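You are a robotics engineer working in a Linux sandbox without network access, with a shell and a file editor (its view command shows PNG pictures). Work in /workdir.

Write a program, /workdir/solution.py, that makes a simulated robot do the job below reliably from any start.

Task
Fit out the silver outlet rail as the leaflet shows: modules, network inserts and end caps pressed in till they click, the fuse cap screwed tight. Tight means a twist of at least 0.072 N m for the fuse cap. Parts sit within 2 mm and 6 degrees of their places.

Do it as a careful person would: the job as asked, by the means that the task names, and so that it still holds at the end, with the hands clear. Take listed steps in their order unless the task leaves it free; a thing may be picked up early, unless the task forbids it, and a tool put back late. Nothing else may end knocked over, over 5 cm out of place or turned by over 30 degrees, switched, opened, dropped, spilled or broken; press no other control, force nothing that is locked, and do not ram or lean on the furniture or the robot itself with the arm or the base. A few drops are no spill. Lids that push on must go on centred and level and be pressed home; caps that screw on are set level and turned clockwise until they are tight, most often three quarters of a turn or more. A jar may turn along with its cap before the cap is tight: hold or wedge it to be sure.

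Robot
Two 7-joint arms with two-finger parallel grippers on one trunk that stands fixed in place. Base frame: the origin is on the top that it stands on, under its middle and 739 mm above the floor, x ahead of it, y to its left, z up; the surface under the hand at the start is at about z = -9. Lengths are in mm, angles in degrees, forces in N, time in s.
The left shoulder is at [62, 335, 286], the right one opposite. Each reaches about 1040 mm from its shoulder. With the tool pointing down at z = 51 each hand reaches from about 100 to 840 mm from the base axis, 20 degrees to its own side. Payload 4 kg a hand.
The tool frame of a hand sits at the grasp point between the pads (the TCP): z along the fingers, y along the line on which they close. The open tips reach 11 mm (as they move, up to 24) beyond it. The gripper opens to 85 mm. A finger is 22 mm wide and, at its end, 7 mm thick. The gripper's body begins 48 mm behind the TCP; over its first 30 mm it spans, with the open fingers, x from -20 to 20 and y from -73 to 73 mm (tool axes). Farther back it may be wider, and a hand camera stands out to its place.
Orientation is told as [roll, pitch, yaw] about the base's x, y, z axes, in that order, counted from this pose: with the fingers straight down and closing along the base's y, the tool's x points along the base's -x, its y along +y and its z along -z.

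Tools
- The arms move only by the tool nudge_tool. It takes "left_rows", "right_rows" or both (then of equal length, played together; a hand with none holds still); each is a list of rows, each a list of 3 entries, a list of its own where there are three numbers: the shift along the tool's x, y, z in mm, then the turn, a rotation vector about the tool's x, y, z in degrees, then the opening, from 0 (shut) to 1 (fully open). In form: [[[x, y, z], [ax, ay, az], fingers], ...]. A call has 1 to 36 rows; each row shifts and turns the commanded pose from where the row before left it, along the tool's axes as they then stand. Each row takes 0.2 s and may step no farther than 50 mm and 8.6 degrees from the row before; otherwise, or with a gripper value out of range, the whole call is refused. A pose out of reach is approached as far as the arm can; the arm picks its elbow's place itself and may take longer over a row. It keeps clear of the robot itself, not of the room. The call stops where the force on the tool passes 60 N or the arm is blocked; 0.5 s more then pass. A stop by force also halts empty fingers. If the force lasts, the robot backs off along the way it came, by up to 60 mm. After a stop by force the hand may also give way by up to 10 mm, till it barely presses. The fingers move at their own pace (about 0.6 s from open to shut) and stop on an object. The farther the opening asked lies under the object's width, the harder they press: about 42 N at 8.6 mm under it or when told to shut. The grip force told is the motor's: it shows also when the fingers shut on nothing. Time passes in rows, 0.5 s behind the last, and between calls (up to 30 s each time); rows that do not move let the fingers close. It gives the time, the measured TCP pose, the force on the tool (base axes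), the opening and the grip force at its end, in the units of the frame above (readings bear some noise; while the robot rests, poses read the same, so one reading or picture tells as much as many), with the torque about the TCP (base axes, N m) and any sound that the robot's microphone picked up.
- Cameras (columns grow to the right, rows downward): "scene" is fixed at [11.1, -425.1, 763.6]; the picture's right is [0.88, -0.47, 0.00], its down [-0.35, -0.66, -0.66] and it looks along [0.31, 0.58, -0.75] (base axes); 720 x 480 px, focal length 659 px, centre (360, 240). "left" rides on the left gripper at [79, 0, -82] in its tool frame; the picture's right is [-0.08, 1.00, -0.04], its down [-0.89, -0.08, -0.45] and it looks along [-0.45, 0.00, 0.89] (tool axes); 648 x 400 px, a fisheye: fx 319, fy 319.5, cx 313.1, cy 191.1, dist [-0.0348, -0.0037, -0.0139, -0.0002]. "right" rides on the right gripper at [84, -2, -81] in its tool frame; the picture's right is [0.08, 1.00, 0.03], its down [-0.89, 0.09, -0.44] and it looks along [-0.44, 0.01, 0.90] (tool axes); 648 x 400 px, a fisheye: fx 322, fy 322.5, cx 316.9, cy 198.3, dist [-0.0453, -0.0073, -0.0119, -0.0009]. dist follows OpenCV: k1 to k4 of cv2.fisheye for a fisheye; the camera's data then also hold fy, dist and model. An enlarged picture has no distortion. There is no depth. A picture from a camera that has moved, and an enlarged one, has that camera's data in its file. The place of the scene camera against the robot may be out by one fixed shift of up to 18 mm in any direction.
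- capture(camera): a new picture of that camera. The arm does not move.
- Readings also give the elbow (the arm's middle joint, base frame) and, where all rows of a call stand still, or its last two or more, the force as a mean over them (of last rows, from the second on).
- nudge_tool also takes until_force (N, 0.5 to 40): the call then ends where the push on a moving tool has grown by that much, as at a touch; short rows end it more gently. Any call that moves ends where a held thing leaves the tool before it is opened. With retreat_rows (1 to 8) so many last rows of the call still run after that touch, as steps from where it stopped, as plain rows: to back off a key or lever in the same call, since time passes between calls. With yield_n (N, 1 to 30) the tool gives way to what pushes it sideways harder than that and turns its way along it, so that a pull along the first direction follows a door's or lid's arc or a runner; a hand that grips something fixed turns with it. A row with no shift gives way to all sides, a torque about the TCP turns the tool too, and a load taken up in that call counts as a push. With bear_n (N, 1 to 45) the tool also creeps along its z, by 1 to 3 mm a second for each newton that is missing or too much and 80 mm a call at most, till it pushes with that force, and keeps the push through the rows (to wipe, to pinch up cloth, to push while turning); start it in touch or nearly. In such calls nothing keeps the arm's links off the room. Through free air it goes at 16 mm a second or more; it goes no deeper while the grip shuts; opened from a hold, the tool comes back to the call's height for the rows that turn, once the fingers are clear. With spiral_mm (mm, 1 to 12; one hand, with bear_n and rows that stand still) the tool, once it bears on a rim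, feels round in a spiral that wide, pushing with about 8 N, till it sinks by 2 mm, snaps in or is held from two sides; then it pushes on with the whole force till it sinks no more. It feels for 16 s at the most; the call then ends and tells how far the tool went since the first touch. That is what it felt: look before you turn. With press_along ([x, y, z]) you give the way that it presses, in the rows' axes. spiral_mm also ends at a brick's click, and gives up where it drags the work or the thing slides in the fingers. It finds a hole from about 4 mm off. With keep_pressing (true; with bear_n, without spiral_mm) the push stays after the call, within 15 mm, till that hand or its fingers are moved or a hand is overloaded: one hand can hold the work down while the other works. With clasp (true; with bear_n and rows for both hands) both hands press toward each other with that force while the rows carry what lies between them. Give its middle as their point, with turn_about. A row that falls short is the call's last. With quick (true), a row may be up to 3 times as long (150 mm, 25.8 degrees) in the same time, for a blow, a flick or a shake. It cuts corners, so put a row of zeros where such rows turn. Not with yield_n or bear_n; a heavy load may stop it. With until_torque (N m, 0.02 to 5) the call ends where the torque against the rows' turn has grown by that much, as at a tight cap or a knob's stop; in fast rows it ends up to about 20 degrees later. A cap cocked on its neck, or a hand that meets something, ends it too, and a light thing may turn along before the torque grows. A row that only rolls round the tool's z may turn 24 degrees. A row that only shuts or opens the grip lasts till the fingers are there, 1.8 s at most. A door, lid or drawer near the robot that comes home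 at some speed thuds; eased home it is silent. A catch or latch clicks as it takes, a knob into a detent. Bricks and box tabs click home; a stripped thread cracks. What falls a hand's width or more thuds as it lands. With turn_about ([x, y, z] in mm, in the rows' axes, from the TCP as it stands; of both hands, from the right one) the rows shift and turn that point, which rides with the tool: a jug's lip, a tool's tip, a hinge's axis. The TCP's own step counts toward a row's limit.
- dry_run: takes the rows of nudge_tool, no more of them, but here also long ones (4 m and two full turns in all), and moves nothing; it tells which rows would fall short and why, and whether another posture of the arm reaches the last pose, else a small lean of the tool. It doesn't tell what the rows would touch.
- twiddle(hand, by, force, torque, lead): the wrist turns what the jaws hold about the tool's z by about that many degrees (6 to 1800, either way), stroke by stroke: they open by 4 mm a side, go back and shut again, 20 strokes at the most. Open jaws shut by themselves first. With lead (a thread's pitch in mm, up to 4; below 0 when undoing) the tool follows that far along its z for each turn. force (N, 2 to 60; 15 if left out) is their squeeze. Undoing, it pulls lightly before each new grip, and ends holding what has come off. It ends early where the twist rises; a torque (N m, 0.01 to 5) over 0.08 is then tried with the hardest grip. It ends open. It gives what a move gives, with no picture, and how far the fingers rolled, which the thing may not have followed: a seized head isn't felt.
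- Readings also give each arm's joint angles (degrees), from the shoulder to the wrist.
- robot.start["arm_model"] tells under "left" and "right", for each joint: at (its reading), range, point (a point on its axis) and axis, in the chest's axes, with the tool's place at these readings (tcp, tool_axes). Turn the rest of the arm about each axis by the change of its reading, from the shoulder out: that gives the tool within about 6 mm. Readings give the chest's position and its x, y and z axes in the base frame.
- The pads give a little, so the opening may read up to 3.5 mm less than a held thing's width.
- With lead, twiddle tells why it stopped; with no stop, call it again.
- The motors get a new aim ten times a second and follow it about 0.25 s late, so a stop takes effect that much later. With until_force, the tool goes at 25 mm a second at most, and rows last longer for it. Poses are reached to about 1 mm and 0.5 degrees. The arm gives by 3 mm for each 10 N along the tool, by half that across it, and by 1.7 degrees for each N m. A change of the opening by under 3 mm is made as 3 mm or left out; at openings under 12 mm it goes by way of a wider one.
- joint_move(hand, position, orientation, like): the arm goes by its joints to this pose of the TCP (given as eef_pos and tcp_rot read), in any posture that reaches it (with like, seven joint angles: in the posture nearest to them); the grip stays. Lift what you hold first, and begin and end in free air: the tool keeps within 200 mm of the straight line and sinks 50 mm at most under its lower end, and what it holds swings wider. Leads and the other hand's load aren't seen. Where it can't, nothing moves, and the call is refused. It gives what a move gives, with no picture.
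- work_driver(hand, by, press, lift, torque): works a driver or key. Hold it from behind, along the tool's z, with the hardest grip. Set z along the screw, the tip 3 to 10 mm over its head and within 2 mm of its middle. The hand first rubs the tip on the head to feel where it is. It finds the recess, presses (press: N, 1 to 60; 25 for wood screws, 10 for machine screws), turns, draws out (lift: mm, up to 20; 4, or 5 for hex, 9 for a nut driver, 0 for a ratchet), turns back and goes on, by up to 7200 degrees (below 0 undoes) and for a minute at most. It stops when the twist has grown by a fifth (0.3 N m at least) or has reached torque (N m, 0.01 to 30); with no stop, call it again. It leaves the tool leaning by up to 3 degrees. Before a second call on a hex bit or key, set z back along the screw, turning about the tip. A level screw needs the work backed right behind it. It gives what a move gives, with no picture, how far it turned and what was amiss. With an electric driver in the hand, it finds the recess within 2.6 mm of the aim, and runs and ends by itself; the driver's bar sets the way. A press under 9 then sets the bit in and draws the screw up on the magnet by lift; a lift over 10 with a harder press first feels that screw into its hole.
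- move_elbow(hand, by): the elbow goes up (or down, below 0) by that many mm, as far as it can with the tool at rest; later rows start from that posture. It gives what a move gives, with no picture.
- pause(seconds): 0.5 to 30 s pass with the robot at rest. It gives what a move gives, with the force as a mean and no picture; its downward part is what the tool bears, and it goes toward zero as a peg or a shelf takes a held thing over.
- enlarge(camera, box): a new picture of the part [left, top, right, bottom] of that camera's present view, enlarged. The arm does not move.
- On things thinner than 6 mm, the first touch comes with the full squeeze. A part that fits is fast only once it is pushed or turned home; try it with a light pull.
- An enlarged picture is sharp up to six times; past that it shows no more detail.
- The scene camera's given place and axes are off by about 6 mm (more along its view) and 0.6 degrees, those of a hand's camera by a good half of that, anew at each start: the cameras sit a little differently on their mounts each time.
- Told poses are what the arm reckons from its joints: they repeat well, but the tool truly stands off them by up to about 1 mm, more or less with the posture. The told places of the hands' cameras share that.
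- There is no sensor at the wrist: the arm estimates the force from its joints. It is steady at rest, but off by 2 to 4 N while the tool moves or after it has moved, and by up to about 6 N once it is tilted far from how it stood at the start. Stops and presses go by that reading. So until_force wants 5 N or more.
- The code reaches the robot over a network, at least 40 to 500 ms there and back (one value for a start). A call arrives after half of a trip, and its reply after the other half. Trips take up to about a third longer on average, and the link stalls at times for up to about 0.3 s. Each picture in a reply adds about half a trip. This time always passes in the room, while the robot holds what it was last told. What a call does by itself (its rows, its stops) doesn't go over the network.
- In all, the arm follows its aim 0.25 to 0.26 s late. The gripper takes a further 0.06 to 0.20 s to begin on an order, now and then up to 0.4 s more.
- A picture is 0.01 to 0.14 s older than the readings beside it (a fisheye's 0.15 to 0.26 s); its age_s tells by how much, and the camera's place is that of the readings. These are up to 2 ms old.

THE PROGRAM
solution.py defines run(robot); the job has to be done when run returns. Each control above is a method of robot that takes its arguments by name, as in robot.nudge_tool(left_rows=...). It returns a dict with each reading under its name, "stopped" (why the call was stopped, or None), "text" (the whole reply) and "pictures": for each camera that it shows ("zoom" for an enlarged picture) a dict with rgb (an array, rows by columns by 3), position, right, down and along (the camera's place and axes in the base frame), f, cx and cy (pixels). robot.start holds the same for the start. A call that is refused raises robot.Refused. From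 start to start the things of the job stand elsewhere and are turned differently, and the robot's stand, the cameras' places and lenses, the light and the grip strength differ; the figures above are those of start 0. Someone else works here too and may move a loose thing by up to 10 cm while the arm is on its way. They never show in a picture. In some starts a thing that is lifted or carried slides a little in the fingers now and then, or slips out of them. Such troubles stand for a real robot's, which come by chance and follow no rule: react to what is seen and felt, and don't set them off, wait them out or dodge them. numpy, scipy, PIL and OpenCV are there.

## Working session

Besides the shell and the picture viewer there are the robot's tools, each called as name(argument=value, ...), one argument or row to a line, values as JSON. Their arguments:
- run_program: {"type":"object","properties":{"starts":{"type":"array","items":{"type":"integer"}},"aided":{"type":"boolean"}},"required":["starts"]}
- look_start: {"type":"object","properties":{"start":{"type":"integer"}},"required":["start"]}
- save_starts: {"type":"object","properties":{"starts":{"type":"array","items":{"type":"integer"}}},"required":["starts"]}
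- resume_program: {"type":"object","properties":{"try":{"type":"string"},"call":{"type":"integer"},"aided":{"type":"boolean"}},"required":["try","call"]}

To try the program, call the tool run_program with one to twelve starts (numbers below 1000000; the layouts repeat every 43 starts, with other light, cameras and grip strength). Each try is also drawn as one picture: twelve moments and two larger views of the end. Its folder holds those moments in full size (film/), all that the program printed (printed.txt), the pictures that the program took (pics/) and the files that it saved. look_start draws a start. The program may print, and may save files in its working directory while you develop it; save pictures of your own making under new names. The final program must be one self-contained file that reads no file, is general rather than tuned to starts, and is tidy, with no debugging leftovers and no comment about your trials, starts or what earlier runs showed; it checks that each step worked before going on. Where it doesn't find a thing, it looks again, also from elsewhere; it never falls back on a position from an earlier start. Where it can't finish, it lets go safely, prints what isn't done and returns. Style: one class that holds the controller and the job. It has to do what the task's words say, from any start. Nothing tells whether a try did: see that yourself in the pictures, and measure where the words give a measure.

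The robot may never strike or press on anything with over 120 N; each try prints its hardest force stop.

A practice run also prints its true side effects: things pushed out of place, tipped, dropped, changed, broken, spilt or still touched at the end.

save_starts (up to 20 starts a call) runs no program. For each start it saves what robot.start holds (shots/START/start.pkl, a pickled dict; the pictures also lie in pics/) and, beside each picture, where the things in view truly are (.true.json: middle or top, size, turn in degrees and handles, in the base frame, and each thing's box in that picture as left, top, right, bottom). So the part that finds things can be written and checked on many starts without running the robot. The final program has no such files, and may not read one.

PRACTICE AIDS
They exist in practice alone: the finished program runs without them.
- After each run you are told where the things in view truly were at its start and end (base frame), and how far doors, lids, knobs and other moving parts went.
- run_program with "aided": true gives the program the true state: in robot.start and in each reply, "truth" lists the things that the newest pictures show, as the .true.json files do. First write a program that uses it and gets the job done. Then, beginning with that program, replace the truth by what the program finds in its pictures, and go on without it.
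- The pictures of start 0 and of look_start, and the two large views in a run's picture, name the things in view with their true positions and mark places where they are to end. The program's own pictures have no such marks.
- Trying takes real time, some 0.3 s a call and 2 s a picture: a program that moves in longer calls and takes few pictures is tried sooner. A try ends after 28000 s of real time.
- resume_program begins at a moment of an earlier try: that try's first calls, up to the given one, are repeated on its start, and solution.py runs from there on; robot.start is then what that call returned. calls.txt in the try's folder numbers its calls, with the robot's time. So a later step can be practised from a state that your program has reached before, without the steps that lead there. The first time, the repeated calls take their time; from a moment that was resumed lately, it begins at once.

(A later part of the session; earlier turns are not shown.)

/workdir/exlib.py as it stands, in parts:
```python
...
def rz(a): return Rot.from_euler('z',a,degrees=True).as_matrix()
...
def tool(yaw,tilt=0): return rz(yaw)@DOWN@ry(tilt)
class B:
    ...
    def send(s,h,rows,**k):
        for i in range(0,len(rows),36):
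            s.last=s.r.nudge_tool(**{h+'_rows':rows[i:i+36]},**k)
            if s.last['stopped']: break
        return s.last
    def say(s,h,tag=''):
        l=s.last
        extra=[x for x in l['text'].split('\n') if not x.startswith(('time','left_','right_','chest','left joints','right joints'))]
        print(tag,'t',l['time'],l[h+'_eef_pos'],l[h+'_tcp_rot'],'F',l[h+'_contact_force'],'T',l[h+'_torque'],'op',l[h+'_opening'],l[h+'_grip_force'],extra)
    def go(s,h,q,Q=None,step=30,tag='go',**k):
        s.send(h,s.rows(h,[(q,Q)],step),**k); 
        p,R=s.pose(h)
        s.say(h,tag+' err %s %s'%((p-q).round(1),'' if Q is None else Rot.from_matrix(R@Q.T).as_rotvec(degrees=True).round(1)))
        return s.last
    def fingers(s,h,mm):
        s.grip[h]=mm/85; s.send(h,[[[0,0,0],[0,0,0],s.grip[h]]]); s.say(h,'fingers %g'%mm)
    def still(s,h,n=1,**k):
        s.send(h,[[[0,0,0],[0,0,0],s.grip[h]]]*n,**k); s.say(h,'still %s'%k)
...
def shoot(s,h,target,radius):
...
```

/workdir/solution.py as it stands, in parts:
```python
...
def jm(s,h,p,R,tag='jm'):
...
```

```bash
cd /workdir && cat exlib.py dims.py mont.py ld.py lib_show.py
```

```text
import numpy as np, pickle, cv2
from scipy.spatial.transform import Rotation as Rot
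DOWN=np.diag([-1.,1,-1])
def rz(a): return Rot.from_euler('z',a,degrees=True).as_matrix()
def ry(a): return Rot.from_euler('y',a,degrees=True).as_matrix()
def rx(a): return Rot.from_euler('x',a,degrees=True).as_matrix()
def tool(yaw,tilt=0): return rz(yaw)@DOWN@ry(tilt)
class B:
    def __init__(s,robot):
        s.r=robot; s.last=robot.start; s.grip={h:min(1,robot.start[h+'_opening']/85) for h in('left','right')}; s.shots=[]
    def pose(s,h):
        return np.array(s.last[h+'_eef_pos']),Rot.from_euler('xyz',s.last[h+'_tcp_rot'],degrees=True).as_matrix()@DOWN
    def rows(s,h,way,step=30,turn=8):
        p,R=s.pose(h); rows=[]
        for q,Q in way:
            q=np.array(q,float); Q=R if Q is None else Q
            rv=Rot.from_matrix(R.T@Q).as_rotvec(degrees=True)
            n=int(max(1,np.ceil(np.linalg.norm(q-p)/step),np.ceil(np.linalg.norm(rv)/turn)))
            d=(q-p)/n; dR=Rot.from_rotvec(rv/n,degrees=True).as_matrix()
            for i in range(n):
                rows.append([(R.T@d).tolist(),(rv/n).tolist(),s.grip[h]]); R=R@dR
            p=q
        return rows
    def send(s,h,rows,**k):
        for i in range(0,len(rows),36):
            s.last=s.r.nudge_tool(**{h+'_rows':rows[i:i+36]},**k)
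            if s.last['stopped']: break
        return s.last
    def say(s,h,tag=''):
        l=s.last
        extra=[x for x in l['text'].split('\n') if not x.startswith(('time','left_','right_','chest','left joints','right joints'))]
        print(tag,'t',l['time'],l[h+'_eef_pos'],l[h+'_tcp_rot'],'F',l[h+'_contact_force'],'T',l[h+'_torque'],'op',l[h+'_opening'],l[h+'_grip_force'],extra)
    def go(s,h,q,Q=None,step=30,tag='go',**k):
        s.send(h,s.rows(h,[(q,Q)],step),**k); 
        p,R=s.pose(h)
        s.say(h,tag+' err %s %s'%((p-q).round(1),'' if Q is None else Rot.from_matrix(R@Q.T).as_rotvec(degrees=True).round(1)))
        return s.last
    def fingers(s,h,mm):
        s.grip[h]=mm/85; s.send(h,[[[0,0,0],[0,0,0],s.grip[h]]]); s.say(h,'fingers %g'%mm)
    def still(s,h,n=1,**k):
        s.send(h,[[[0,0,0],[0,0,0],s.grip[h]]]*n,**k); s.say(h,'still %s'%k)
    def cap(s,c):
        r=s.r.capture(camera=c); p=r['pictures'][c]; s.shots.append((c,p,{k:v for k,v in {**s.last,**r}.items() if k!='pictures'})); return p
    def zoom(s,c,box):
        r=s.r.enlarge(camera=c,box=[int(b) for b in box]); p=r['pictures']['zoom']; s.shots.append((c,p,{k:v for k,v in {**s.last,**r}.items() if k!='pictures'})); return p
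    def dump(s): pickle.dump(s.shots,open('shots.pkl','wb'))
def project(p,P):
    d=P-p['position']; x=d@p['right'];y=d@p['down'];z=d@p['along']
    if p.get('model')=='fisheye':
        r=np.hypot(x,y);th=np.arctan2(r,z);k=p['dist']
        td=th*(1+k[0]*th**2+k[1]*th**4+k[2]*th**6+k[3]*th**8)
        return np.stack([p['cx']+p['f']*td*x/r,p['cy']+p['fy']*td*y/r],-1)
    return np.stack([p['cx']+p['f']*x/z,p['cy']+p.get('fy',p['f'])*y/z],-1)
def ray(p,uv):
    uv=np.asarray(uv,float); x=(uv[...,0]-p['cx'])/p['f']; y=(uv[...,1]-p['cy'])/p.get('fy',p['f'])
    z=np.ones_like(x)
    if p.get('model')=='fisheye':
        td=np.hypot(x,y); th=td.copy(); k=p['dist']
        for _ in range(20): th=td/(1+k[0]*th**2+k[1]*th**4+k[2]*th**6+k[3]*th**8)
        x,y,z=np.sin(th)*x/td,np.sin(th)*y/td,np.cos(th)
    return x[...,None]*p['right']+y[...,None]*p['down']+z[...,None]*p['along']
SIGN={'left':np.array([-1,1,1,1,1,1,1.]),'right':np.array([1,1,-1,1,-1,1,-1.])}
SH={'left':np.array([60,330,285.8]),'right':np.array([60,-330,285.8])}
L1,L2,L3=420.8,314.3,309.5
def fk(h,q):
    a=np.array(q)*SIGN[h]; m=1 if h=='left' else -1
    R=rz(a[0]); p=SH[h]+R@[0,5.4*m,0]; R=R@ry(a[1]); p=p+R@[0,6.4*m,L1/2]; R=R@rz(a[2]); p=p+R@[0,-6.4*m,L1/2]; E=p
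    R=R@ry(a[3]); p=p+R@[0,-6.4*m,L2]; W=p; R=R@rz(a[4])@ry(a[5])@rz(a[6]+180)
    return p+R@[0,0,L3],R,E,W
def ik(h,p,R,psi=0):
    W=p-R[:,2]*L3; d=W-SH[h]; D=np.linalg.norm(d); n=d/D
    c=(D*D-L1*L1-L2*L2)/(2*L1*L2)
    if abs(c)>1: return None
    q4=np.degrees(np.arccos(c)); al=np.degrees(np.arccos((L1*L1+D*D-L2*L2)/(2*L1*D)))
    R3=rz(np.degrees(np.arctan2(n[1],n[0])))@ry(np.degrees(np.arccos(n[2])))@rz(psi)@ry(-al)
    a=Rot.from_matrix(R3).as_euler('ZYZ',degrees=True)
    w=Rot.from_matrix((R3@ry(q4)).T@R@rz(180)).as_euler('ZYZ',degrees=True)
    return np.r_[a,q4,w]*SIGN[h]
LIM=np.array([175,126,175,145,175,117,175])
def posture(h,p,R):
    out=-1 if h=='left' else 1
    for psi in (15,0,30,-15,45,-30):
        q=ik(h,np.array(p,float),R,psi*out)
        if q is not None and (abs(q)<LIM-[8,8,8,3,8,8,15]).all(): return q
def rpy(R): return Rot.from_matrix(R@DOWN).as_euler('xyz',degrees=True).tolist()
def jm(s,h,p,R,tag='jm'):
    q=posture(h,p,R)
    if q is None: print('no posture',p); return False
    q0=np.array(s.last[h+'_joint angles']); t0=s.last['time']
    try: s.last=s.r.joint_move(hand=h,position=[float(x) for x in p],orientation=rpy(R),like=q.tolist())
    except s.r.Refused as e: print('refused',p,e); return False
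    pp,RR=s.pose(h)
    s.say(h,tag+' dt %.1f dq %.0f qerr %s err %s %s'%(s.last['time']-t0,abs(q-q0).max(),(s.last[h+'_joint angles']-q).round(),(pp-p).round(1),Rot.from_matrix(RR@R.T).as_rotvec(degrees=True).round(1)))
    return True
B.jm=jm
def aim(s,h,target,yaw,tilt,dist):
    R=tool(yaw,tilt); d=R@np.array([-0.42,0,0.907]); return np.array(target)-d*dist-R@np.array([81,0,-82.]),R
def shoot(s,h,target,radius):
    if not hasattr(s,'mount'):
        s.mount={}
        for k in ('left','right'):
            c=s.r.start['pictures'][k]; p=np.array(s.r.start[k+'_eef_pos']); R=Rot.from_euler('xyz',s.r.start[k+'_tcp_rot'],degrees=True).as_matrix()@DOWN
            s.mount[k]=(R.T@(c['position']-p),[R.T@c[a] for a in('right','down','along')])
    p,R=s.pose(h); c=dict(s.r.start['pictures'][h]); c['position']=p+R@s.mount[h][0]; c['right'],c['down'],c['along']=[R@a for a in s.mount[h][1]]
    uv=project(c,np.array(target,float)); r=max(54,c['f']*radius/np.linalg.norm(c['position']-target))
    return s.zoom(h,[max(0,uv[0]-r),max(0,uv[1]-r),min(648,uv[0]+r),min(400,uv[1]+r)])
B.aim=aim; B.shoot=shoot
import pickle,sys
for f in ('a_geometry','b_shapes','c_vision'): exec(open(f'src/{f}.py').read())
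from mont import mont
D=dict(rl=303,rw=52,rh=34,bw=3,bd=46,tx=161,tw=7,td=38,th=24,tc=1.5,fl=342,fh=3,
 fx=0.6,fy=52,f0=23,f1=33,bx=3.8,by=45.2,c=1.5,sd=37,pin=9.5,pd=5.5,pz=24,kw=15,kd=26,kz=36,
 hw=15.6,hd=17.6,hy=11,gw=13,gd=5,gy=10,vw=6,vd=15,fd=9.5,
 ex=18.4,ey=52,e0=0,ez=41,sw=8,sl=39,ix=15,iy=17,iz=21.5,ic=1.5,pw=11,pl=13,cd=22.8,c0=10,c1=26.7,st=9)
def shape(name,d,s):
    d=Record(**d)
    if name=='rail':
        W=[30,30,45,45,45,30,30,45]; xs=np.cumsum(W)-np.array(W)/2-150
        so=[prism('silver',oblong(d.rl,d.rw),0,d.rh)]
        for m in (-1,1): so+=[prism('silver',oblong(d.tw,d.td,m*d.tx),d.fh,d.th-d.tc),('silver',oblong(d.tw,d.td,m*d.tx),d.th-d.tc,oblong(d.tw-2*d.tc,d.td-2*d.tc,m*d.tx),d.th)]
        return make_shape(s,so,[(None,oblong(w-d.bw,d.bd,x),d.rh,1) for w,x in zip(W,xs)],spacing=4)
    if name=='blue': return make_shape(s,[prism('blue',oblong(d.ex,d.ey),d.e0,d.ez)],[(None,oblong(d.sw,d.sl),0,-1)])
    if name=='network': return make_shape(s,[('orange',oblong(d.ix-2*d.ic,d.iy-2*d.ic),0,oblong(d.ix,d.iy),d.ic),prism('orange',oblong(d.ix,d.iy),d.ic,d.iz)],[('black',oblong(d.pw,d.pl),d.iz,1)])
    if name=='fuse': return make_shape(s,[prism('brass',disc(d.st),0,d.c0),prism('black',disc(d.cd),d.c0,d.c1)])
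    w=45 if name in('white','red','teal') else 30
    so=[(name,oblong(w-d.bx-2*d.c,d.by-2*d.c),0,oblong(w-d.bx,d.by),d.c),prism(name,oblong(w-d.bx,d.by),d.c,d.f0),prism(name,oblong(w-d.fx,d.fy),d.f0,d.f1)]; mk=[]
    if name in('white','red'): mk=[(None,disc(d.sd),33,1)]
    if name=='black': so.append(prism('rocker',oblong(d.kw,d.kd),33,d.kz))
    if name=='teal': mk=[(None,oblong(d.hw,d.hd,0,m*d.hy),33,1) for m in(-1,1)]
    if name=='green': mk=[('black',oblong(d.gw,d.gd,0,m*d.gy),33,1) for m in(-1,1)]
    if name=='yellow': mk=[('black',oblong(d.vw,d.vd),33,1)]
    if name=='grey': mk=[(None,disc(d.fd),33,1)]
    return make_shape(s,so,mk)
def draw(sh,pose,v,im=None,col=(0,255,0)):
    im=v.rgb[...,::-1].copy() if im is None else im
    P=apply(pose,sh.points); ok=facing_edges(sh,within(pose,v.pose[:3,3]))&in_sight(v,P)
    for u in project(v,P[ok]): cv2.circle(im,(int(u[0]*16),int(u[1]*16)),20,col,-1,cv2.LINE_AA,4)
    return im
def score(sh,pose,vs,sl):
    a=b=0
    for v,k in zip(vs,sl):
        f=find_edges(sh,shifted(pose,k),v,1.0)
        if f: a+=(f.lengths*f.clear*np.exp(-(f.gaps/.5)**2)).sum(); b+=f.lengths.sum()
    return a/max(b,1)
if __name__=='__main__':
  objs=[]
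  for st in (2,15):
    S=pickle.load(open(f'runs/009_start{st}/shots.pkl','rb')); T=S.pop()
    bd=[t for t in T if 'board' in t['name']][0]; s=bd['size'][0]/540
    B=frame([*bd['centre'][:2],bd['foot_top_z'][0]+6*s],turn(Z*bd['yaw']))
    views=[make_view(p,h) for h,p,r in S]
    items=[('rail',[B@frame([0,-75*s,0])])]
    for t in T:
        n=t['name'].split()[0]
        if not any(w in t['name'] for w in ('module','cap','insert')): continue
        sh=shape(n,D,s); c=[]
        for k in range(4):
          for ax in (X,Y):
            R=turn(Z*(t['yaw']+90*k))@turn(ax*t['tilt']); c.append(frame(np.array(t['centre'])-R@sh.middle,R))
        items.append((n,c if t['tilt']>45 else c[:1]))
    for n,c in items:
        sh=shape(n,D,s); vs=[v for v in views if in_sight(v,apply(c[0],sh.points)).mean()>(0.25 if n=='rail' else .9)]
        u=[]
        for v in vs:
            if all(apart(v.pose,w.pose)[0]>15 for w in u): u.append(v)
        vs=u
        if not vs: continue
        best=None
        for p in c:
            sl=[]
            for v in vs:
                q,_=fit_pose(sh,p,[v],[6,5,4,3,2,1.5],[4,4,1,.1,.1,.1],axes=v.pose[:3,:3]); sl.append(apply(q,sh.middle)-apply(p,sh.middle))
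            sc=score(sh,p,vs,sl)
            if best is None or sc>best[0]: best=(sc,p,sl)
        keep=[i for i,v in enumerate(vs) if score(sh,best[1],[v],[best[2][i]])>.2]
        print(st,n,len(vs),len(keep),round(best[0],2),np.round(best[2],1)[:3].tolist())
        objs.append(Record(st=st,n=n,s=s,pose=best[1],views=[vs[i] for i in keep],slack=[best[2][i] for i in keep]))
    for v in views: v.cache={}
  pickle.dump(objs,open('v/objs.pkl','wb'))
  mont([draw(shape(o.n,D,o.s),shifted(o.pose,o.slack[i]),o.views[i]) for o in objs if o.views for i in ((0,-1,-3) if o.n=='rail' else (0,))],'v/a.png',6,0.5)
import cv2,numpy as np,sys
def mont(files,out,cols=2,scale=1.0,gain=1.0):
    ims=[cv2.imread(f) if isinstance(f,str) else f for f in files]
    h=max(i.shape[0] for i in ims);w=max(i.shape[1] for i in ims)
    ims=[cv2.copyMakeBorder(i,0,h-i.shape[0],0,w-i.shape[1],cv2.BORDER_CONSTANT) for i in ims]
    while len(ims)%cols: ims.append(np.zeros_like(ims[0]))
    m=np.vstack([np.hstack(ims[i:i+cols]) for i in range(0,len(ims),cols)])
    if scale!=1: m=cv2.resize(m,None,fx=scale,fy=scale,interpolation=cv2.INTER_AREA if scale<1 else cv2.INTER_CUBIC)
    if gain!=1: m=np.clip(m*gain,0,255).astype(np.uint8)
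    cv2.imwrite(out,m)
if __name__=='__main__':
    mont(sys.argv[5:],sys.argv[1],int(sys.argv[2]),float(sys.argv[3]),float(sys.argv[4]))
import json,cv2,numpy as np
def pic(f):
    p=json.load(open(f.replace('.png','.json'))); p={k:(np.array(v) if isinstance(v,list) else v) for k,v in p.items()}; p['rgb']=cv2.imread(f)[...,::-1].copy(); return p
import json,sys,glob
def load(s):
    seen={}
    for c in ['scene','left','right']:
        t=json.load(open(f'shots/{s}/pics/000_{c}.true.json'))
        for th in t['things']:
            seen[(th['name'],str(th.get('centre',th.get('top'))))]=th
    return [seen[k] for k in sorted(seen)]
if __name__=='__main__':
  for s in sys.argv[1:]:
    print('start',s)
    for th in load(s):
        print('  %-22s'%th['name'],*[b if a in('centre','size','yaw','tilt','foot_top_z') else (a,b) for a,b in th.items() if a not in('name','box')])
```

View /workdir/start0/pics/000_scene.png

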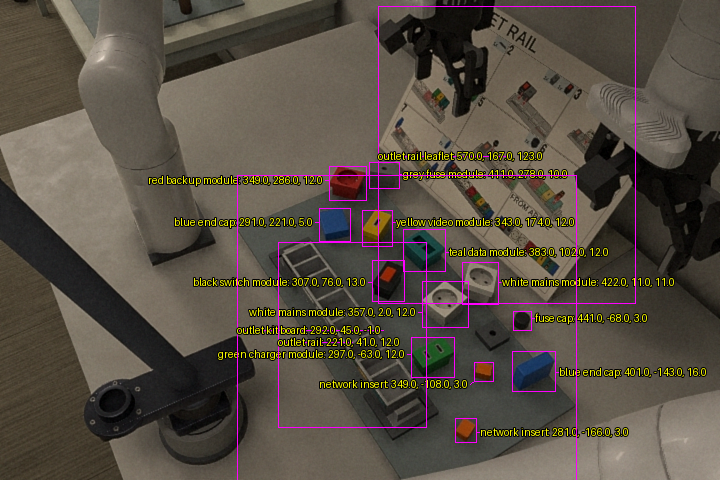

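```bash
cd /workdir && python lib_show.py 0 1 3 && cat solution.py | tail -40 && ls runs
```

```text
start 0
  black switch module    [307.0, 76.0, 13.0] [28.0, 49.0, 34.0] -56.0 0 [-4.0, 30.0]
  blue end cap           [291.0, 221.0, 5.0] [17.0, 49.0, 39.0] -13.0 90 [-4.0, 14.0]
  blue end cap           [401.0, -143.0, 16.0] [17.0, 49.0, 39.0] 90.0 0 [-4.0, 35.0]
  fuse cap               [441.0, -68.0, 3.0] [22.0, 22.0, 25.0] 81.0 0 [-9.0, 16.0]
  green charger module   [297.0, -63.0, 12.0] [28.0, 49.0, 31.0] -88.0 0 [-4.0, 27.0]
  grey fuse module       [411.0, 278.0, 10.0] [28.0, 49.0, 31.0] -119.0 11 [-11.0, 30.0]
  network insert         [281.0, -166.0, 3.0] [14.0, 16.0, 20.0] -160.0 90 [-4.0, 10.0]
  network insert         [349.0, -108.0, 3.0] [14.0, 16.0, 20.0] -55.0 90 [-4.0, 10.0]
  outlet kit board       [292.0, 45.0, -1.0] [509.0, 245.0, 17.0] -86.0 0 [-9.0, 8.0]
  outlet rail            [221.0, 41.0, 12.0] [322.0, 49.0, 32.0] -86.0 0 [-4.0, 28.0]
  outlet rail leaflet    [570.0, 167.0, 123.0] [420.0, 193.0, 265.0] -83.0 0 [-9.0, 256.0]
  red backup module      [349.0, 286.0, 12.0] [42.0, 49.0, 31.0] -137.0 0 [-4.0, 27.0]
  teal data module       [383.0, 102.0, 12.0] [42.0, 49.0, 31.0] -171.0 0 [-4.0, 27.0]
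  white mains module     [357.0, 2.0, 12.0] [42.0, 49.0, 31.0] -73.0 0 [-4.0, 27.0]
  white mains module     [422.0, 11.0, 11.0] [42.0, 49.0, 31.0] 135.0 12 [-11.0, 33.0]
  yellow video module    [343.0, 174.0, 12.0] [28.0, 49.0, 31.0] -54.0 0 [-4.0, 27.0]
start 1
  black switch module    [389.0, 206.0, 20.0] [31.0, 55.0, 38.0] 144.0 0 [1.0, 39.0]
  blue end cap           [303.0, -44.0, 10.0] [19.0, 55.0, 43.0] 29.0 90 [1.0, 20.0]
  blue end cap           [444.0, 410.0, 10.0] [19.0, 55.0, 43.0] 97.0 90 [1.0, 20.0]
  fuse cap               [450.0, -25.0, 16.0] [24.0, 24.0, 28.0] -31.0 5 [1.0, 32.0]
  green charger module   [512.0, 242.0, 18.0] [31.0, 55.0, 35.0] -70.0 0 [1.0, 36.0]
  grey fuse module       [505.0, 363.0, 18.0] [31.0, 55.0, 35.0] -180.0 0 [1.0, 36.0]
  network insert         [403.0, -135.0, 9.0] [16.0, 18.0, 23.0] 149.0 90 [1.0, 17.0]
  network insert         [465.0, 20.0, 9.0] [16.0, 18.0, 23.0] -15.0 90 [1.0, 17.0]
  outlet kit board       [361.0, 150.0, 4.0] [569.0, 274.0, 19.0] -105.0 0 [-6.0, 13.0]
  outlet rail leaflet    [624.0, 50.0, 127.0] [420.0, 193.0, 265.0] -105.0 0 [-6.0, 260.0]
  red backup module      [422.0, 323.0, 18.0] [47.0, 55.0, 35.0] 140.0 0 [1.0, 36.0]
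  teal data module       [454.0, 170.0, 18.0] [47.0, 55.0, 35.0] 146.0 0 [1.0, 36.0]
  teal t-shirt           [237.0, -247.0, 35.0] ('corners', [[101.0, -210.0, -4.0], [202.0, -361.0, 2.0], [361.0, -323.0, 7.0], [279.0, -141.0, 24.0]]) ('top_z', 135.0) ('own_corners', [[357.0, -324.0, -4.0], [232.0, -265.0, -4.0], [339.0, -194.0, -3.0], [284.0, -341.0, -5.0]]) ('lies_open', 0.13) ('neck', [104.0, -203.0, 4.0])
  white mains module     [376.0, 133.0, 18.0] [47.0, 55.0, 35.0] -9.0 0 [1.0, 36.0]
  white mains module     [445.0, 68.0, 18.0] [47.0, 55.0, 35.0] -116.0 0 [1.0, 36.0]
  yellow video module    [351.0, 47.0, 18.0] [31.0, 55.0, 35.0] -50.0 0 [1.0, 36.0]
start 3
  black switch module    [344.0, -34.0, 11.0] [30.0, 52.0, 36.0] -107.0 84 [-5.0, 28.0]
  blue end cap           [398.0, -151.0, 6.0] [19.0, 52.0, 41.0] -5.0 90 [-3.0, 15.0]
  blue end cap           [418.0, 287.0, 18.0] [19.0, 52.0, 41.0] 94.0 0 [-3.0, 38.0]
  fuse cap               [431.0, -22.0, 11.0] [23.0, 23.0, 27.0] 124.0 13 [-6.0, 27.0]
  green charger module   [391.0, 342.0, 14.0] [30.0, 52.0, 33.0] -87.0 0 [-3.0, 30.0]
  grey fuse module       [459.0, 331.0, 13.0] [30.0, 52.0, 33.0] 74.0 0 [-3.0, 30.0]
  network insert         [250.0, -169.0, 4.0] [15.0, 17.0, 22.0] -84.0 90 [-3.0, 12.0]
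  network insert         [346.0, -92.0, 4.0] [15.0, 17.0, 22.0] -148.0 90 [-3.0, 12.0]
  outlet kit board       [313.0, 96.0, 0.0] [544.0, 262.0, 18.0] -94.0 0 [-9.0, 9.0]
  outlet rail leaflet    [604.0, 76.0, 123.0] [420.0, 193.0, 265.0] -95.0 0 [-9.0, 256.0]
  red backup module      [347.0, 278.0, 14.0] [45.0, 52.0, 33.0] -103.0 0 [-3.0, 30.0]
  teal data module       [465.0, 105.0, 7.0] [45.0, 52.0, 33.0] 175.0 0 [-9.0, 24.0]
  teal t-shirt           [265.0, -317.0, 32.0] ('corners', [[124.0, -306.0, -8.0], [251.0, -436.0, -2.0], [401.0, -369.0, 3.0], [286.0, -205.0, 20.0]]) ('top_z', 132.0) ('own_corners', [[397.0, -370.0, -8.0], [263.0, -336.0, -8.0], [355.0, -246.0, -7.0], [329.0, -400.0, -8.0]]) ('lies_open', 0.13) ('neck', [126.0, -299.0, 0.0])
  white mains module     [324.0, 46.0, 14.0] [45.0, 52.0, 33.0] -103.0 0 [-3.0, 30.0]
  white mains module     [398.0, 30.0, 14.0] [45.0, 52.0, 33.0] 172.0 0 [-3.0, 30.0]
  yellow video module    [402.0, 144.0, 14.0] [30.0, 52.0, 33.0] -21.0 0 [-3.0, 30.0]
    if q is None: print('no posture',p); return False
    q0=np.array(s.last[h+'_joint angles']); t0=s.last['time']
    try: s.last=s.r.joint_move(hand=h,position=[float(x) for x in p],orientation=rpy(R),like=q.tolist())
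    except s.r.Refused as e: print('refused',p,e); return False
    pp,RR=s.pose(h)
    s.say(h,tag+' dt %.1f dq %.0f qerr %s err %s %s'%(s.last['time']-t0,abs(q-q0).max(),(s.last[h+'_joint angles']-q).round(),(pp-p).round(1),Rot.from_matrix(RR@R.T).as_rotvec(degrees=True).round(1)))
    return True
B.jm=jm
def aim(s,h,target,yaw,tilt,dist):
    R=tool(yaw,tilt); d=R@np.array([-0.42,0,0.907]); return np.array(target)-d*dist-R@np.array([81,0,-82.]),R
def shoot(s,h,target,radius):
    if not hasattr(s,'mount'):
        s.mount={}
        for k in ('left','right'):
            c=s.r.start['pictures'][k]; p=np.array(s.r.start[k+'_eef_pos']); R=Rot.from_euler('xyz',s.r.start[k+'_tcp_rot'],degrees=True).as_matrix()@DOWN
            s.mount[k]=(R.T@(c['position']-p),[R.T@c[a] for a in('right','down','along')])
    p,R=s.pose(h); c=dict(s.r.start['pictures'][h]); c['position']=p+R@s.mount[h][0]; c['right'],c['down'],c['along']=[R@a for a in s.mount[h][1]]
    uv=project(c,np.array(target,float)); r=max(54,c['f']*radius/np.linalg.norm(c['position']-target))
    return s.zoom(h,[max(0,uv[0]-r),max(0,uv[1]-r),min(648,uv[0]+r),min(400,uv[1]+r)])
B.aim=aim; B.shoot=shoot
import time,os
def run(robot):
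    b=B(robot); T=robot.start['truth']; t0=time.time()
    if isinstance(T,dict): print(T.keys()); T=T['things']
    bd=[t for t in T if 'board' in t['name']][0]; s=bd['size'][0]/540; a=bd['yaw']; C=np.array(bd['centre']); Rb=rz(a)
    park={'left':[330,450,220],'right':[330,-400,220]}
    for h in park: b.jm(h,park[h],tool(60 if h=='left' else -60))
    for h in ('left','right'):
        m=1 if h=='left' else -1
        tg=[(C+Rb@[x*s,-75*s,25],60) for x in (-120,0,120)]
        seen=set()
        for t in T:
            if any(w in t['name'] for w in ('module','cap','insert')) and ((t['centre'][1]-C[1])*m>0) and (t['name'],t['tilt']>45) not in seen:
                seen.add((t['name'],t['tilt']>45)); tg.append((np.array(t['centre']),max(t['size'])*.8))
        for yaw in (40,130,220,300):
            for c,r in tg:
                p,R=b.aim(h,c,a+90+yaw*m,-12,220)
                if b.jm(h,p,R): b.shoot(h,c,r); b.shots[-1][2]['target']=c
        b.jm(h,park[h],tool(60*m))
    b.shots.append(T); b.dump(); print('real',time.time()-t0,os.cpu_count())
004_start2
005_start2
006_start2
007_start2
008_start11
009_start15
009_start2
```

```bash
cd /workdir && cp solution.py old_closeups.py && cat exlib.py > solution.py && cat >> solution.py <<'EOF'
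def short(s,h,tag=''):
    l=s.last
    extra=[x for x in l['text'].split('\n') if not x.startswith(('time','left_','right_','chest','left joints','right joints'))]
    print(tag[:10],l['time'],l[h+'_eef_pos'],l[h+'_tcp_rot'],'F',l[h+'_contact_force'],'T',l[h+'_torque'],'op',l[h+'_opening'],l[h+'_grip_force'],extra or '',[ (k,l[k]) for k in l if not k.startswith(('time','left','right','chest','text','stopped','pictures','truth'))] or '')
B.say=short
def run(robot):
    b=B(robot); s=0.943; a=-86; Rb=rz(a); C=np.array([221,41,-3.7])
    def pick(h,p,yaw,w,z):
        R=tool(yaw); b.fingers(h,w+16); b.go(h,[p[0],p[1],120],R); b.go(h,[p[0],p[1],z],R); b.fingers(h,0); b.go(h,[p[0],p[1],100],R)
    def put(h,x,yaw,ztop,w,y=0,px=None):
        R=tool(yaw); p=C+Rb@[x*s,y*s,0]
        b.go(h,[p[0],p[1],100],R); b.go(h,[p[0],p[1],ztop+6],R); b.shoot(h,p+[0,0,35],55)
        b.go(h,[p[0],p[1],ztop-40],R,step=3,until_force=8,tag='guard')
        b.still(h,3)
        b.still(h,10,bear_n=10,spiral_mm=3)
        for f in (15,25,35,45): b.still(h,6,bear_n=f)
        b.shoot(h,p+[0,0,35],55)
        b.fingers(h,w+16); b.go(h,[p[0],p[1],80],R); b.shoot(h,p+[0,0,35],55)
        return p,R
    def press(h,p,R):
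        b.fingers(h,0); b.go(h,[p[0],p[1],75],R); b.go(h,[p[0],p[1],20],R,step=3,until_force=6,tag='touch')
        for i in range(9): b.send(h,[[[0,0,2],[0,0,0],0]]); b.say(h,'push')
        b.go(h,[p[0],p[1],100],R); b.fingers(h,60); b.shoot(h,p+[0,0,35],55)
    b.go('left',[330,450,220],tool(0))
    pick('right',(383,102),9,49,27-9+20)
    p,R=put('right',127.5,94,38+32,49); press('right',p,R)
    pick('right',(401,-143),90,49,35-14+20)
    p,R=put('right',161.8,94,41+23,49); press('right',p,R)
    b.go('right',[400,-200,150],tool(45))
    pick('left',(411,278),-119,49,25-9+20)
    p,R=put('left',-105,-86,38+32,49); press('left',p+Rb@[0,15,0],R)
    b.go('left',[330,450,220],tool(0))
    pick('right',(441,-68),45,22,16-10+23)
    R=tool(94); b.go('right',[p[0],p[1],100],R); b.go('right',[p[0],p[1],75],R); b.shoot('right',p+[0,0,35],40)
    b.go('right',[p[0],p[1],30],R,step=2,until_force=6,tag='guard'); b.still('right',10,bear_n=8,spiral_mm=3); b.shoot('right',p+[0,0,35],40)
    for i in range(2):
        b.last=robot.twiddle(hand='right',by=720,force=20,torque=0.1,lead=2); b.say('right','twiddle'); b.shoot('right',p+[0,0,35],40)
EOF
```

```text
(no output)
```

run_program(
  starts=[0],
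  aided=true,
)

```text
start 0: the program ran to its end; ended at 235 s after 125 calls; force stops 0; side effects: none; picture: runs/010_start0/film.png
truly, at the start (base frame, mm): black switch module middle [307.0, 76.0, 13.0], turned -56.0 degrees; grey fuse module middle [411.0, 278.0, 10.0], turned -119.0 degrees; white mains module middle [357.0, 2.0, 12.0], turned -73.0 degrees; white mains module middle [422.0, 11.0, 11.0], turned 135.0 degrees; red backup module middle [349.0, 286.0, 12.0], turned -137.0 degrees; green charger module middle [297.0, -63.0, 12.0], turned -88.0 degrees; yellow video module middle [343.0, 174.0, 12.0], turned -54.0 degrees; teal data module middle [383.0, 102.0, 12.0], turned -171.0 degrees; fuse cap middle [441.0, -68.0, 3.0], turned 81.0 degrees; network insert middle [349.0, -108.0, 3.0], turned -55.0 degrees; blue end cap middle [291.0, 221.0, 5.0], turned -13.0 degrees; network insert middle [281.0, -166.0, 3.0], turned -160.0 degrees; blue end cap middle [401.0, -143.0, 16.0], turned 90.0 degrees; outlet rail leaflet middle [570.0, 167.0, 123.0], turned -83.0 degrees; outlet kit board middle [292.0, 45.0, -1.0], turned -86.0 degrees; outlet rail middle [221.0, 41.0, 12.0], turned -86.0 degrees
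truly, at the end (base frame, mm): black switch module middle [308.0, 76.0, 13.0], turned -56.0 degrees; grey fuse module middle [412.0, 278.0, 10.0], turned -119.0 degrees; white mains module middle [357.0, 2.0, 12.0], turned -73.0 degrees; white mains module middle [422.0, 11.0, 11.0], turned 135.0 degrees; red backup module middle [349.0, 286.0, 12.0], turned -137.0 degrees; green charger module middle [297.0, -63.0, 12.0], turned -88.0 degrees; yellow video module middle [343.0, 174.0, 12.0], turned -54.0 degrees; teal data module middle [384.0, 102.0, 12.0], turned -171.0 degrees; fuse cap middle [412.0, -35.0, 9.0], turned 154.0 degrees; network insert middle [349.0, -109.0, 3.0], turned -55.0 degrees; blue end cap middle [292.0, 221.0, 5.0], turned -13.0 degrees; network insert middle [287.0, -172.0, 3.0], turned -138.0 degrees; blue end cap middle [247.0, -185.0, 5.0], turned -86.0 degrees; outlet kit board middle [292.0, 45.0, -1.0], turned -86.0 degrees; outlet rail middle [221.0, 40.0, 12.0], turned -86.0 degrees; outlet rail leaflet middle [570.0, 167.0, 123.0], turned -83.0 degrees
-3.8, 8.9, 52.1] T [-0.38, 0.08, 0.03] op 0.0 32.4  
go err [   171.2 [229.1, 141.1, 88.0] [-0.4, 0.9, -86.1] F [-1.2, -0.9, -1.4] T [0.13, -0.24, -0.13] op 0.0 33.6  
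fingers 60 172.8 [228.9, 140.9, 87.6] [-0.5, 0.9, -86.1] F [-1.3, -0.9, -1.6] T [0.13, -0.24, -0.13] op 60.3 0.1  
go err [-0 176.5 [329.8, 451.3, 220.5] [-0.1, 0.0, 0.0] F [-0.8, -0.8, 0.0] T [0.05, -0.02, -0.05] op 60.3 0.2  
fingers 38 177.9 [400.5, -199.6, 150.3] [-0.1, -0.1, 44.9] F [-1.5, -0.8, 0.5] T [0.21, -0.17, -0.1] op 38.4 0.1  
go err [-0 179.9 [440.6, -68.2, 119.2] [-0.1, 0.0, 44.9] F [0.2, -2.0, -0.1] T [0.29, 0.05, -0.07] op 38.4 0.1  
go err [-0 181.5 [440.1, -67.1, 28.4] [0.0, -0.1, 45.0] F [-0.8, -1.4, -0.6] T [0.25, 0.0, 0.02] op 38.4 0.2  
fingers 0 182.9 [440.9, -67.5, 29.1] [0.0, -0.1, 45.0] F [-0.5, -1.3, -0.2] T [0.26, 0.02, -0.01] op 21.1 41.7  
go err [ 0 184.3 [441.1, -68.3, 100.5] [-0.1, -0.1, 44.9] F [0.3, -0.2, -2.3] T [0.13, 0.12, -0.09] op 21.1 41.3  
go err [ 1 185.9 [410.1, -38.6, 100.5] [0.0, -0.3, 52.0] F [-0.2, -0.8, -0.7] T [0.34, 0.0, 0.03] op 21.1 41.8 ['right hand out of reach, approached as far as the arm can: row 2 (row 2: joint 1 at its end (1 is at the shoulder); short by 13.0 mm and 2.0 degrees)'] 
go err [ 1 187.0 [408.9, -38.5, 100.5] [0.1, -0.3, 52.0] F [0.1, -0.9, -0.7] T [0.4, 0.03, 0.05] op 21.1 42.0 ['right hand out of reach, approached as far as the arm can: row 1 (row 1: joint 1 at its end (1 is at the shoulder); short by 29.0 mm and 5.0 degrees)'] 
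guard err  192.7 [410.0, -34.1, 99.6] [0.4, -1.2, 52.2] F [-0.6, -1.0, -0.5] T [0.21, -0.06, -0.06] op 21.1 42.3 ['right hand out of reach, approached as far as the arm can: row 2 (row 2: joint 1 at its end (1 is at the shoulder); short by 4.0 mm and 1.0 degrees)'] 
still {'be 205.6 [411.7, -34.4, 78.9] [0.4, -1.1, 52.2] F [-0.7, 0.1, 0.9] T [0.13, -0.12, 0.08] op 21.1 42.0 ['right hand out of reach, approached as far as the arm can: row 7, 8, 9, 10 (row 7: joint 1 at its end (1 is at the shoulder); short by 0.0 mm and 0.0 degrees)'] 
twiddle 231.6 [412.7, -36.4, 74.9] [-0.5, -1.4, 100.0] F [0.3, -0.3, -0.7] T [0.12, 0.19, 0.02] op 0.0 33.9 ['fingers rolled: 290.0', 'strokes: 2', 'stopped: the grip shut on nothing'] [('fingers rolled', 290.0), ('strokes', 2)]
twiddle 234.4 [412.7, -36.4, 74.9] [-0.5, -1.4, 100.0] F [0.3, -0.2, -0.7] T [0.11, 0.18, 0.02] op 0.0 33.8 ['fingers rolled: 0.0', 'strokes: 0', 'stopped: the jaws are shut, and hold nothing'] [('fingers rolled', 0.0), ('strokes', 0)]
```

```bash
cd /workdir && cut -c1-260 runs/010_start0/printed.txt | head -100 | sed 's/ T \[[^]]*\]//' | awk 'NR<=8 || (NR>=33 && NR<=72)'
```

```text
go err [0. 3.6 [330.4, 450.1, 220.0] [-0.3, -0.2, 0.1] F [0.1, -0.4, 0.7] op 85.3 0.1  
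fingers 65 4.9 [425.2, -176.0, 306.6] [0.0, -0.1, 0.0] F [-0.1, 0.1, -0.1] op 65.2 0.1  
go err [   7.1 [405.3, -29.7, 209.5] [0.3, -0.1, 4.2] F [-0.4, -1.2, 0.4] op 65.2 0.0 ['right hand out of reach, approached as far as the arm can: row 7 (row 7: joint 1 at its end (1 is at the shoulder); short by 20.0 mm and 1.0 degrees)
go err [   8.2 [405.1, -29.9, 208.2] [0.4, -0.1, 4.3] F [-0.5, -0.5, 0.3] op 65.2 0.1 ['right hand out of reach, approached as far as the arm can: row 1 (row 1: joint 1 at its end (1 is at the shoulder); short by 26.0 mm and 1.0 degrees)']
fingers 0 9.8 [405.1, -29.9, 208.2] [0.4, -0.1, 4.2] F [-0.4, -0.4, 0.3] op 0.0 33.6  
go err [   10.8 [405.5, -28.7, 208.2] [0.5, -0.1, 4.2] F [-0.4, -0.2, 0.4] op 0.0 34.2 ['right hand out of reach, approached as far as the arm can: row 1 (row 1: joint 1 at its end (1 is at the shoulder); short by 28.0 mm and 1.0 degrees
go err [61 13.5 [291.1, -62.8, 136.7] [-0.1, -0.8, 63.6] F [-0.5, 1.9, 0.2] op 0.0 33.7 ['right hand out of reach, approached as far as the arm can: row 9 (row 9: joint 1 at its end (1 is at the shoulder); short by 20.0 mm and 8.0 degree
go err [54 14.5 [283.8, -65.3, 129.0] [0.4, -0.7, 67.4] F [-0.2, 0.7, 0.7] op 0.0 33.5 ['right hand out of reach, approached as far as the arm can: row 1 (row 1: joint 1 at its end (1 is at the shoulder); short by 11.0 mm and 4.0 degrees)'
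go err [ 0 62.1 [401.5, -143.7, 120.1] [0.5, -0.3, 89.9] F [-0.6, 0.4, -0.6] op 65.7 0.1  
go err [ 0 63.7 [401.1, -142.9, 40.5] [-0.3, 0.3, 90.3] F [0.0, -0.8, 0.1] op 65.7 0.0  
fingers 0 65.7 [401.5, -143.0, 41.0] [-0.4, 0.3, 90.3] F [0.2, -0.6, 0.2] op 49.1 41.6  
go err [0. 67.0 [401.6, -142.6, 100.1] [-0.2, -0.1, 89.9] F [0.7, -0.5, -0.7] op 49.1 42.1  
go err [-0 69.4 [231.4, -111.4, 100.4] [0.3, 0.2, 93.7] F [0.2, -0.5, 0.3] op 49.1 41.5  
go err [ 0 70.5 [231.9, -112.5, 92.8] [0.1, -0.3, 94.2] F [0.1, -0.6, 1.1] op 49.1 41.7 ['right hand out of reach, approached as far as the arm can: row 1 (row 1: joint 1 at its end (1 is at the shoulder); short by 9.0 mm and 0.0 degrees)
guard err  72.2 [233.7, -111.8, 90.9] [0.1, -0.3, 93.7] F [-0.7, -0.4, 1.6] op 49.1 41.9 ['right hand out of reach, approached as far as the arm can: row 2 (row 2: joint 1 at its end (1 is at the shoulder); short by 4.0 mm and 0.0 degree
still {} 73.6 [233.7, -111.9, 91.0] [0.0, -0.2, 93.6] F [-0.7, -0.4, 1.5] op 49.1 41.9  
still {'be 86.4 [235.0, -111.7, 89.0] [-0.2, -0.7, 93.6] F [-0.2, -0.4, 1.9] op 49.1 41.6 ['right hand out of reach, approached as far as the arm can: row 2, 3, 4, 5, 6, 7, 8, 9, 10 (row 2: joint 1 at its end (1 is at the shoulder); short
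still {'be 87.5 [236.3, -111.3, 87.5] [-0.2, -0.7, 93.6] F [-0.4, -1.0, 1.3] op 49.1 41.7 ['right hand out of reach, approached as far as the arm can: row 1 (row 1: joint 1 at its end (1 is at the shoulder); short by 0.0 mm and 0.0 degree
still {'be 88.5 [237.9, -110.8, 86.5] [-0.2, -0.7, 93.6] F [-0.5, -1.3, 1.2] op 49.1 42.0 ['right hand out of reach, approached as far as the arm can: row 1 (row 1: joint 1 at its end (1 is at the shoulder); short by 0.0 mm and 0.0 degrees)
still {'be 89.6 [239.0, -110.4, 85.4] [-0.2, -0.7, 93.6] F [-0.5, -1.6, 1.1] op 49.1 41.2 ['right hand out of reach, approached as far as the arm can: row 1 (row 1: joint 1 at its end (1 is at the shoulder); short by 0.0 mm and 0.0 degree
still {'be 90.6 [240.3, -109.7, 84.2] [-0.2, -0.7, 93.6] F [-0.5, -1.6, 0.9] op 49.1 41.5 ['right hand out of reach, approached as far as the arm can: row 1 (row 1: joint 1 at its end (1 is at the shoulder); short by 0.0 mm and 0.0 degre
fingers 65 92.7 [240.2, -109.8, 84.2] [-0.2, -0.7, 93.7] F [-0.3, -1.4, 0.8] op 64.8 0.1  
go err [8. 93.7 [240.2, -109.8, 84.2] [-0.2, -0.7, 93.7] F [-0.4, -1.6, 0.7] op 64.8 0.1 ['right hand out of reach, approached as far as the arm can: row 1 (row 1: joint 1 at its end (1 is at the shoulder); short by 11.0 mm and 1.0 degre
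fingers 0 95.9 [240.2, -109.8, 84.1] [-0.2, -0.7, 93.7] F [-0.4, -1.6, 0.8] op 0.0 33.5  
go err [8. 96.9 [240.0, -109.8, 83.0] [-0.2, -0.7, 93.7] F [-0.6, -1.3, 0.4] op 0.0 33.1 ['right hand out of reach, approached as far as the arm can: row 1 (row 1: joint 1 at its end (1 is at the shoulder); short by 12.0 mm and 1.0 degrees)
touch err  98.2 [241.5, -109.6, 81.2] [-0.4, -1.1, 93.1] F [-0.1, -1.9, 0.5] op 0.0 33.2 ['right hand out of reach, approached as far as the arm can: row 2 (row 2: joint 1 at its end (1 is at the shoulder); short by 4.0 mm and 0.0 degrees)'
push 99.2 [241.3, -109.5, 79.5] [-0.4, -1.2, 93.2] F [-0.2, -0.8, 0.3] op 0.0 33.5  
push 100.4 [242.4, -109.3, 78.2] [-0.4, -1.2, 93.1] F [-0.2, -0.8, 0.2] op 0.0 33.2  
push 101.4 [242.5, -109.3, 78.4] [-0.4, -1.2, 93.2] F [-0.2, -0.7, 0.2] op 0.0 33.3 ['right hand out of reach, approached as far as the arm can: row 1 (row 1: joint 1 at its end (1 is at the shoulder); short by 3.0 mm and 0.0 degrees)'] 
push 102.5 [242.7, -109.3, 76.2] [-0.4, -1.2, 93.2] F [-0.5, -0.6, 0.4] op 0.0 33.3  
push 103.6 [244.0, -109.0, 74.0] [-0.6, -1.7, 92.6] F [-0.4, -1.3, 0.6] op 0.0 33.4  
push 104.7 [244.2, -109.1, 74.1] [-0.7, -1.6, 92.7] F [-0.3, -1.3, 0.7] op 0.0 32.6 ['right hand out of reach, approached as far as the arm can: row 1 (row 1: joint 1 at its end (1 is at the shoulder); short by 3.0 mm and 0.0 degrees)'] 
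push 105.7 [245.0, -109.0, 72.2] [-0.7, -1.6, 92.7] F [0.0, -0.9, 0.3] op 0.0 32.7  
push 106.9 [246.2, -107.6, 70.7] [-0.6, -1.7, 92.7] F [-0.4, -1.7, 0.6] op 0.0 33.0  
push 108.1 [246.6, -108.2, 68.7] [-0.6, -1.7, 92.2] F [-0.1, -1.6, 0.1] op 0.0 33.5  
go err [-2 109.4 [228.9, -112.1, 100.2] [0.0, -0.1, 94.6] F [0.6, -0.5, -1.1] op 0.0 33.5  
fingers 60 111.0 [229.1, -112.0, 99.9] [0.1, 0.0, 94.5] F [0.5, -0.5, -0.9] op 60.3 0.1  
go err [0. 113.8 [400.8, -200.0, 150.2] [0.0, -0.1, 44.8] F [-1.6, -0.7, 0.7] op 60.3 0.1  
fingers 65 115.3 [330.6, 449.6, 220.2] [0.0, 0.0, 0.1] F [-0.1, 0.0, 0.7] op 65.2 0.1  
go err [-2 118.5 [386.0, 328.8, 149.3] [0.1, -0.1, -83.3] F [-1.0, 0.1, 0.2] op 65.2 0.0 ['left hand out of reach, approached as far as the arm can: row 11 (row 11: joint 6, 7 at its end (1 is at the shoulder); short by 7.0 mm and 4.0 de
go err [-2 119.6 [385.3, 327.2, 147.5] [0.1, -0.1, -83.5] F [-0.9, 0.6, 0.0] op 65.2 0.1 ['left hand out of reach, approached as far as the arm can: row 1 (row 1: joint 6, 7 at its end (1 is at the shoulder); short by 23.0 mm and 7.0 deg
fingers 0 121.2 [385.2, 327.3, 147.3] [0.1, -0.2, -83.8] F [-0.8, 0.6, -0.1] op 0.0 31.6  
go err [-2 122.2 [384.8, 326.5, 147.4] [0.1, -0.1, -83.9] F [-0.8, 1.0, -0.2] op 0.0 31.7 ['left hand out of reach, approached as far as the arm can: row 1 (row 1: joint 6, 7 at its end (1 is at the shoulder); short by 14.0 mm and 7.0 de
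go err [-0 125.0 [213.3, 139.9, 98.0] [0.2, 0.1, -86.1] F [0.6, 0.4, -0.3] op 0.0 31.0  
go err [ 0 126.0 [214.7, 139.8, 75.8] [0.1, 0.0, -86.1] F [-1.1, 0.4, 2.1] op 0.0 31.6  
guard err  129.7 [214.7, 139.7, 52.3] [0.1, 0.0, -86.1] F [-0.2, 0.1, 1.3] op 0.0 32.0 ["stopped in row 11 (left hand): the force on the tool changed by as much as was asked; the commanded pose now lies on the row's line, as far along a
still {} 131.1 [214.6, 139.6, 52.4] [0.1, 0.0, -86.1] F [-0.3, -0.1, 0.9] op 0.0 32.1  
still {'be 138.0 [215.4, 143.3, 23.9] [-0.2, 0.1, -86.0] F [-0.8, 0.6, 1.5] op 0.0 31.9 ['the left tool went since the first touch: [0.7, 3.9, -28.1]', 'stopped in row 10 (left hand): it sank and bears again, or is held from two sides; 
```

View /workdir/runs/010_start0/film.png

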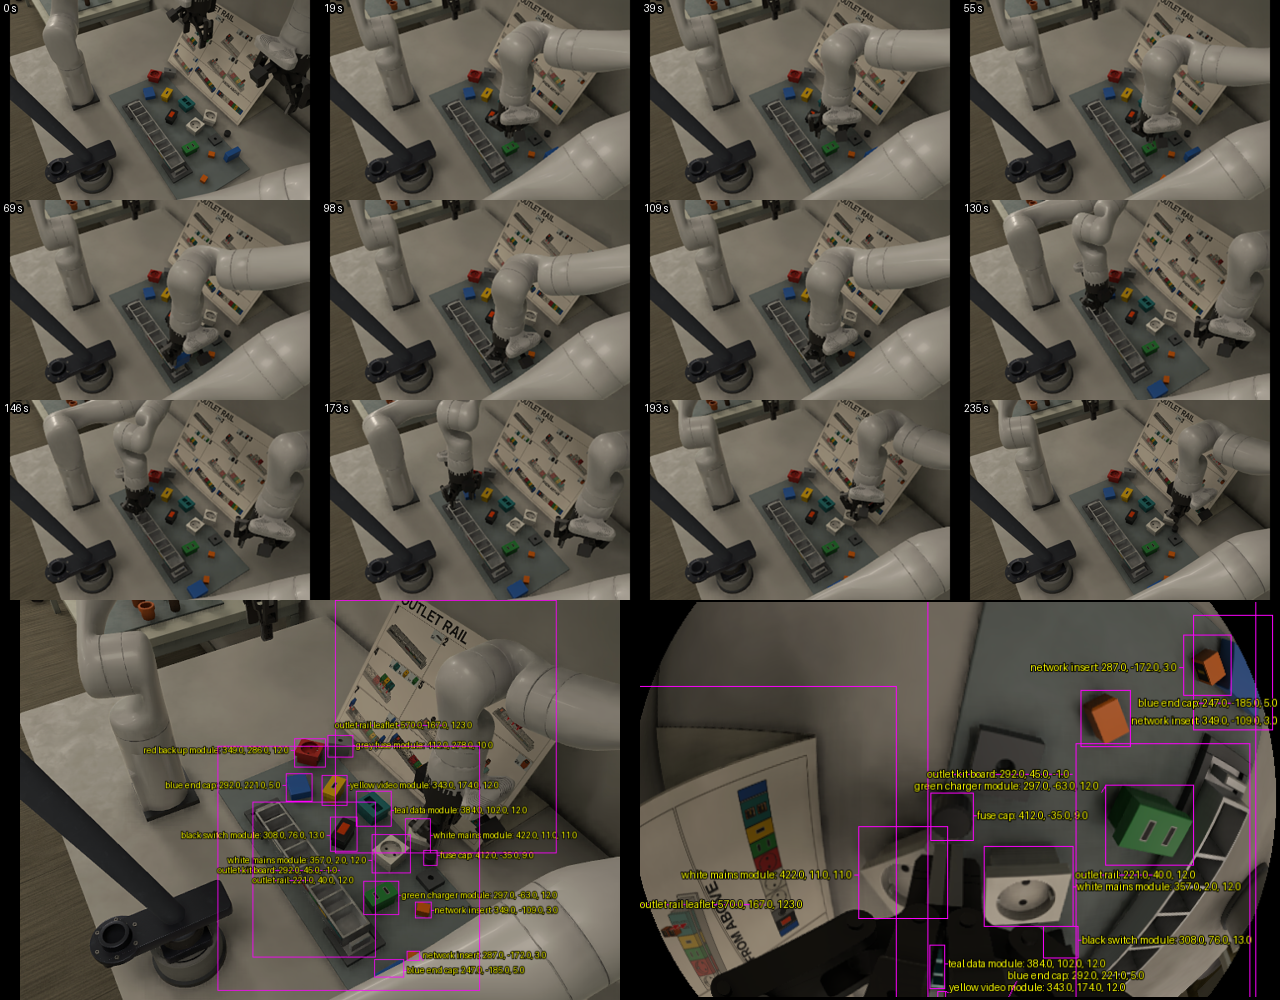

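```bash
cd /workdir && python - <<'EOF'
s=open('solution.py').read()
s=s.replace("for psi in (15,0,30,-15,45,-30)","for psi in (45,55,35,25,15,0)")
s=s.replace("b.go(h,[p[0],p[1],120],R); b.go(h,[p[0],p[1],z],R)","assert b.jm(h,[p[0],p[1],130],R); b.go(h,[p[0],p[1],z],R)")
s=s.replace("b.go(h,[p[0],p[1],100],R); b.go(h,[p[0],p[1],ztop+6],R)","assert b.jm(h,[p[0],p[1],130],R); b.go(h,[p[0],p[1],ztop+6],R)")
s=s.replace("b.fingers(h,0); b.go(h,[p[0],p[1],100],R)","b.fingers(h,0); b.go(h,[p[0],p[1],130],R)")
s=s.replace("R=tool(94); b.go('right',[p[0],p[1],100],R)","R=tool(94); assert b.jm('right',[p[0],p[1],130],R)")
s=s.replace("(411,278),-119","(411,278),61")
s=s.replace("extra or ''","[e[:170] for e in extra] or ''")
open('solution.py','w').write(s)
EOF
```

```text
(no output)
```

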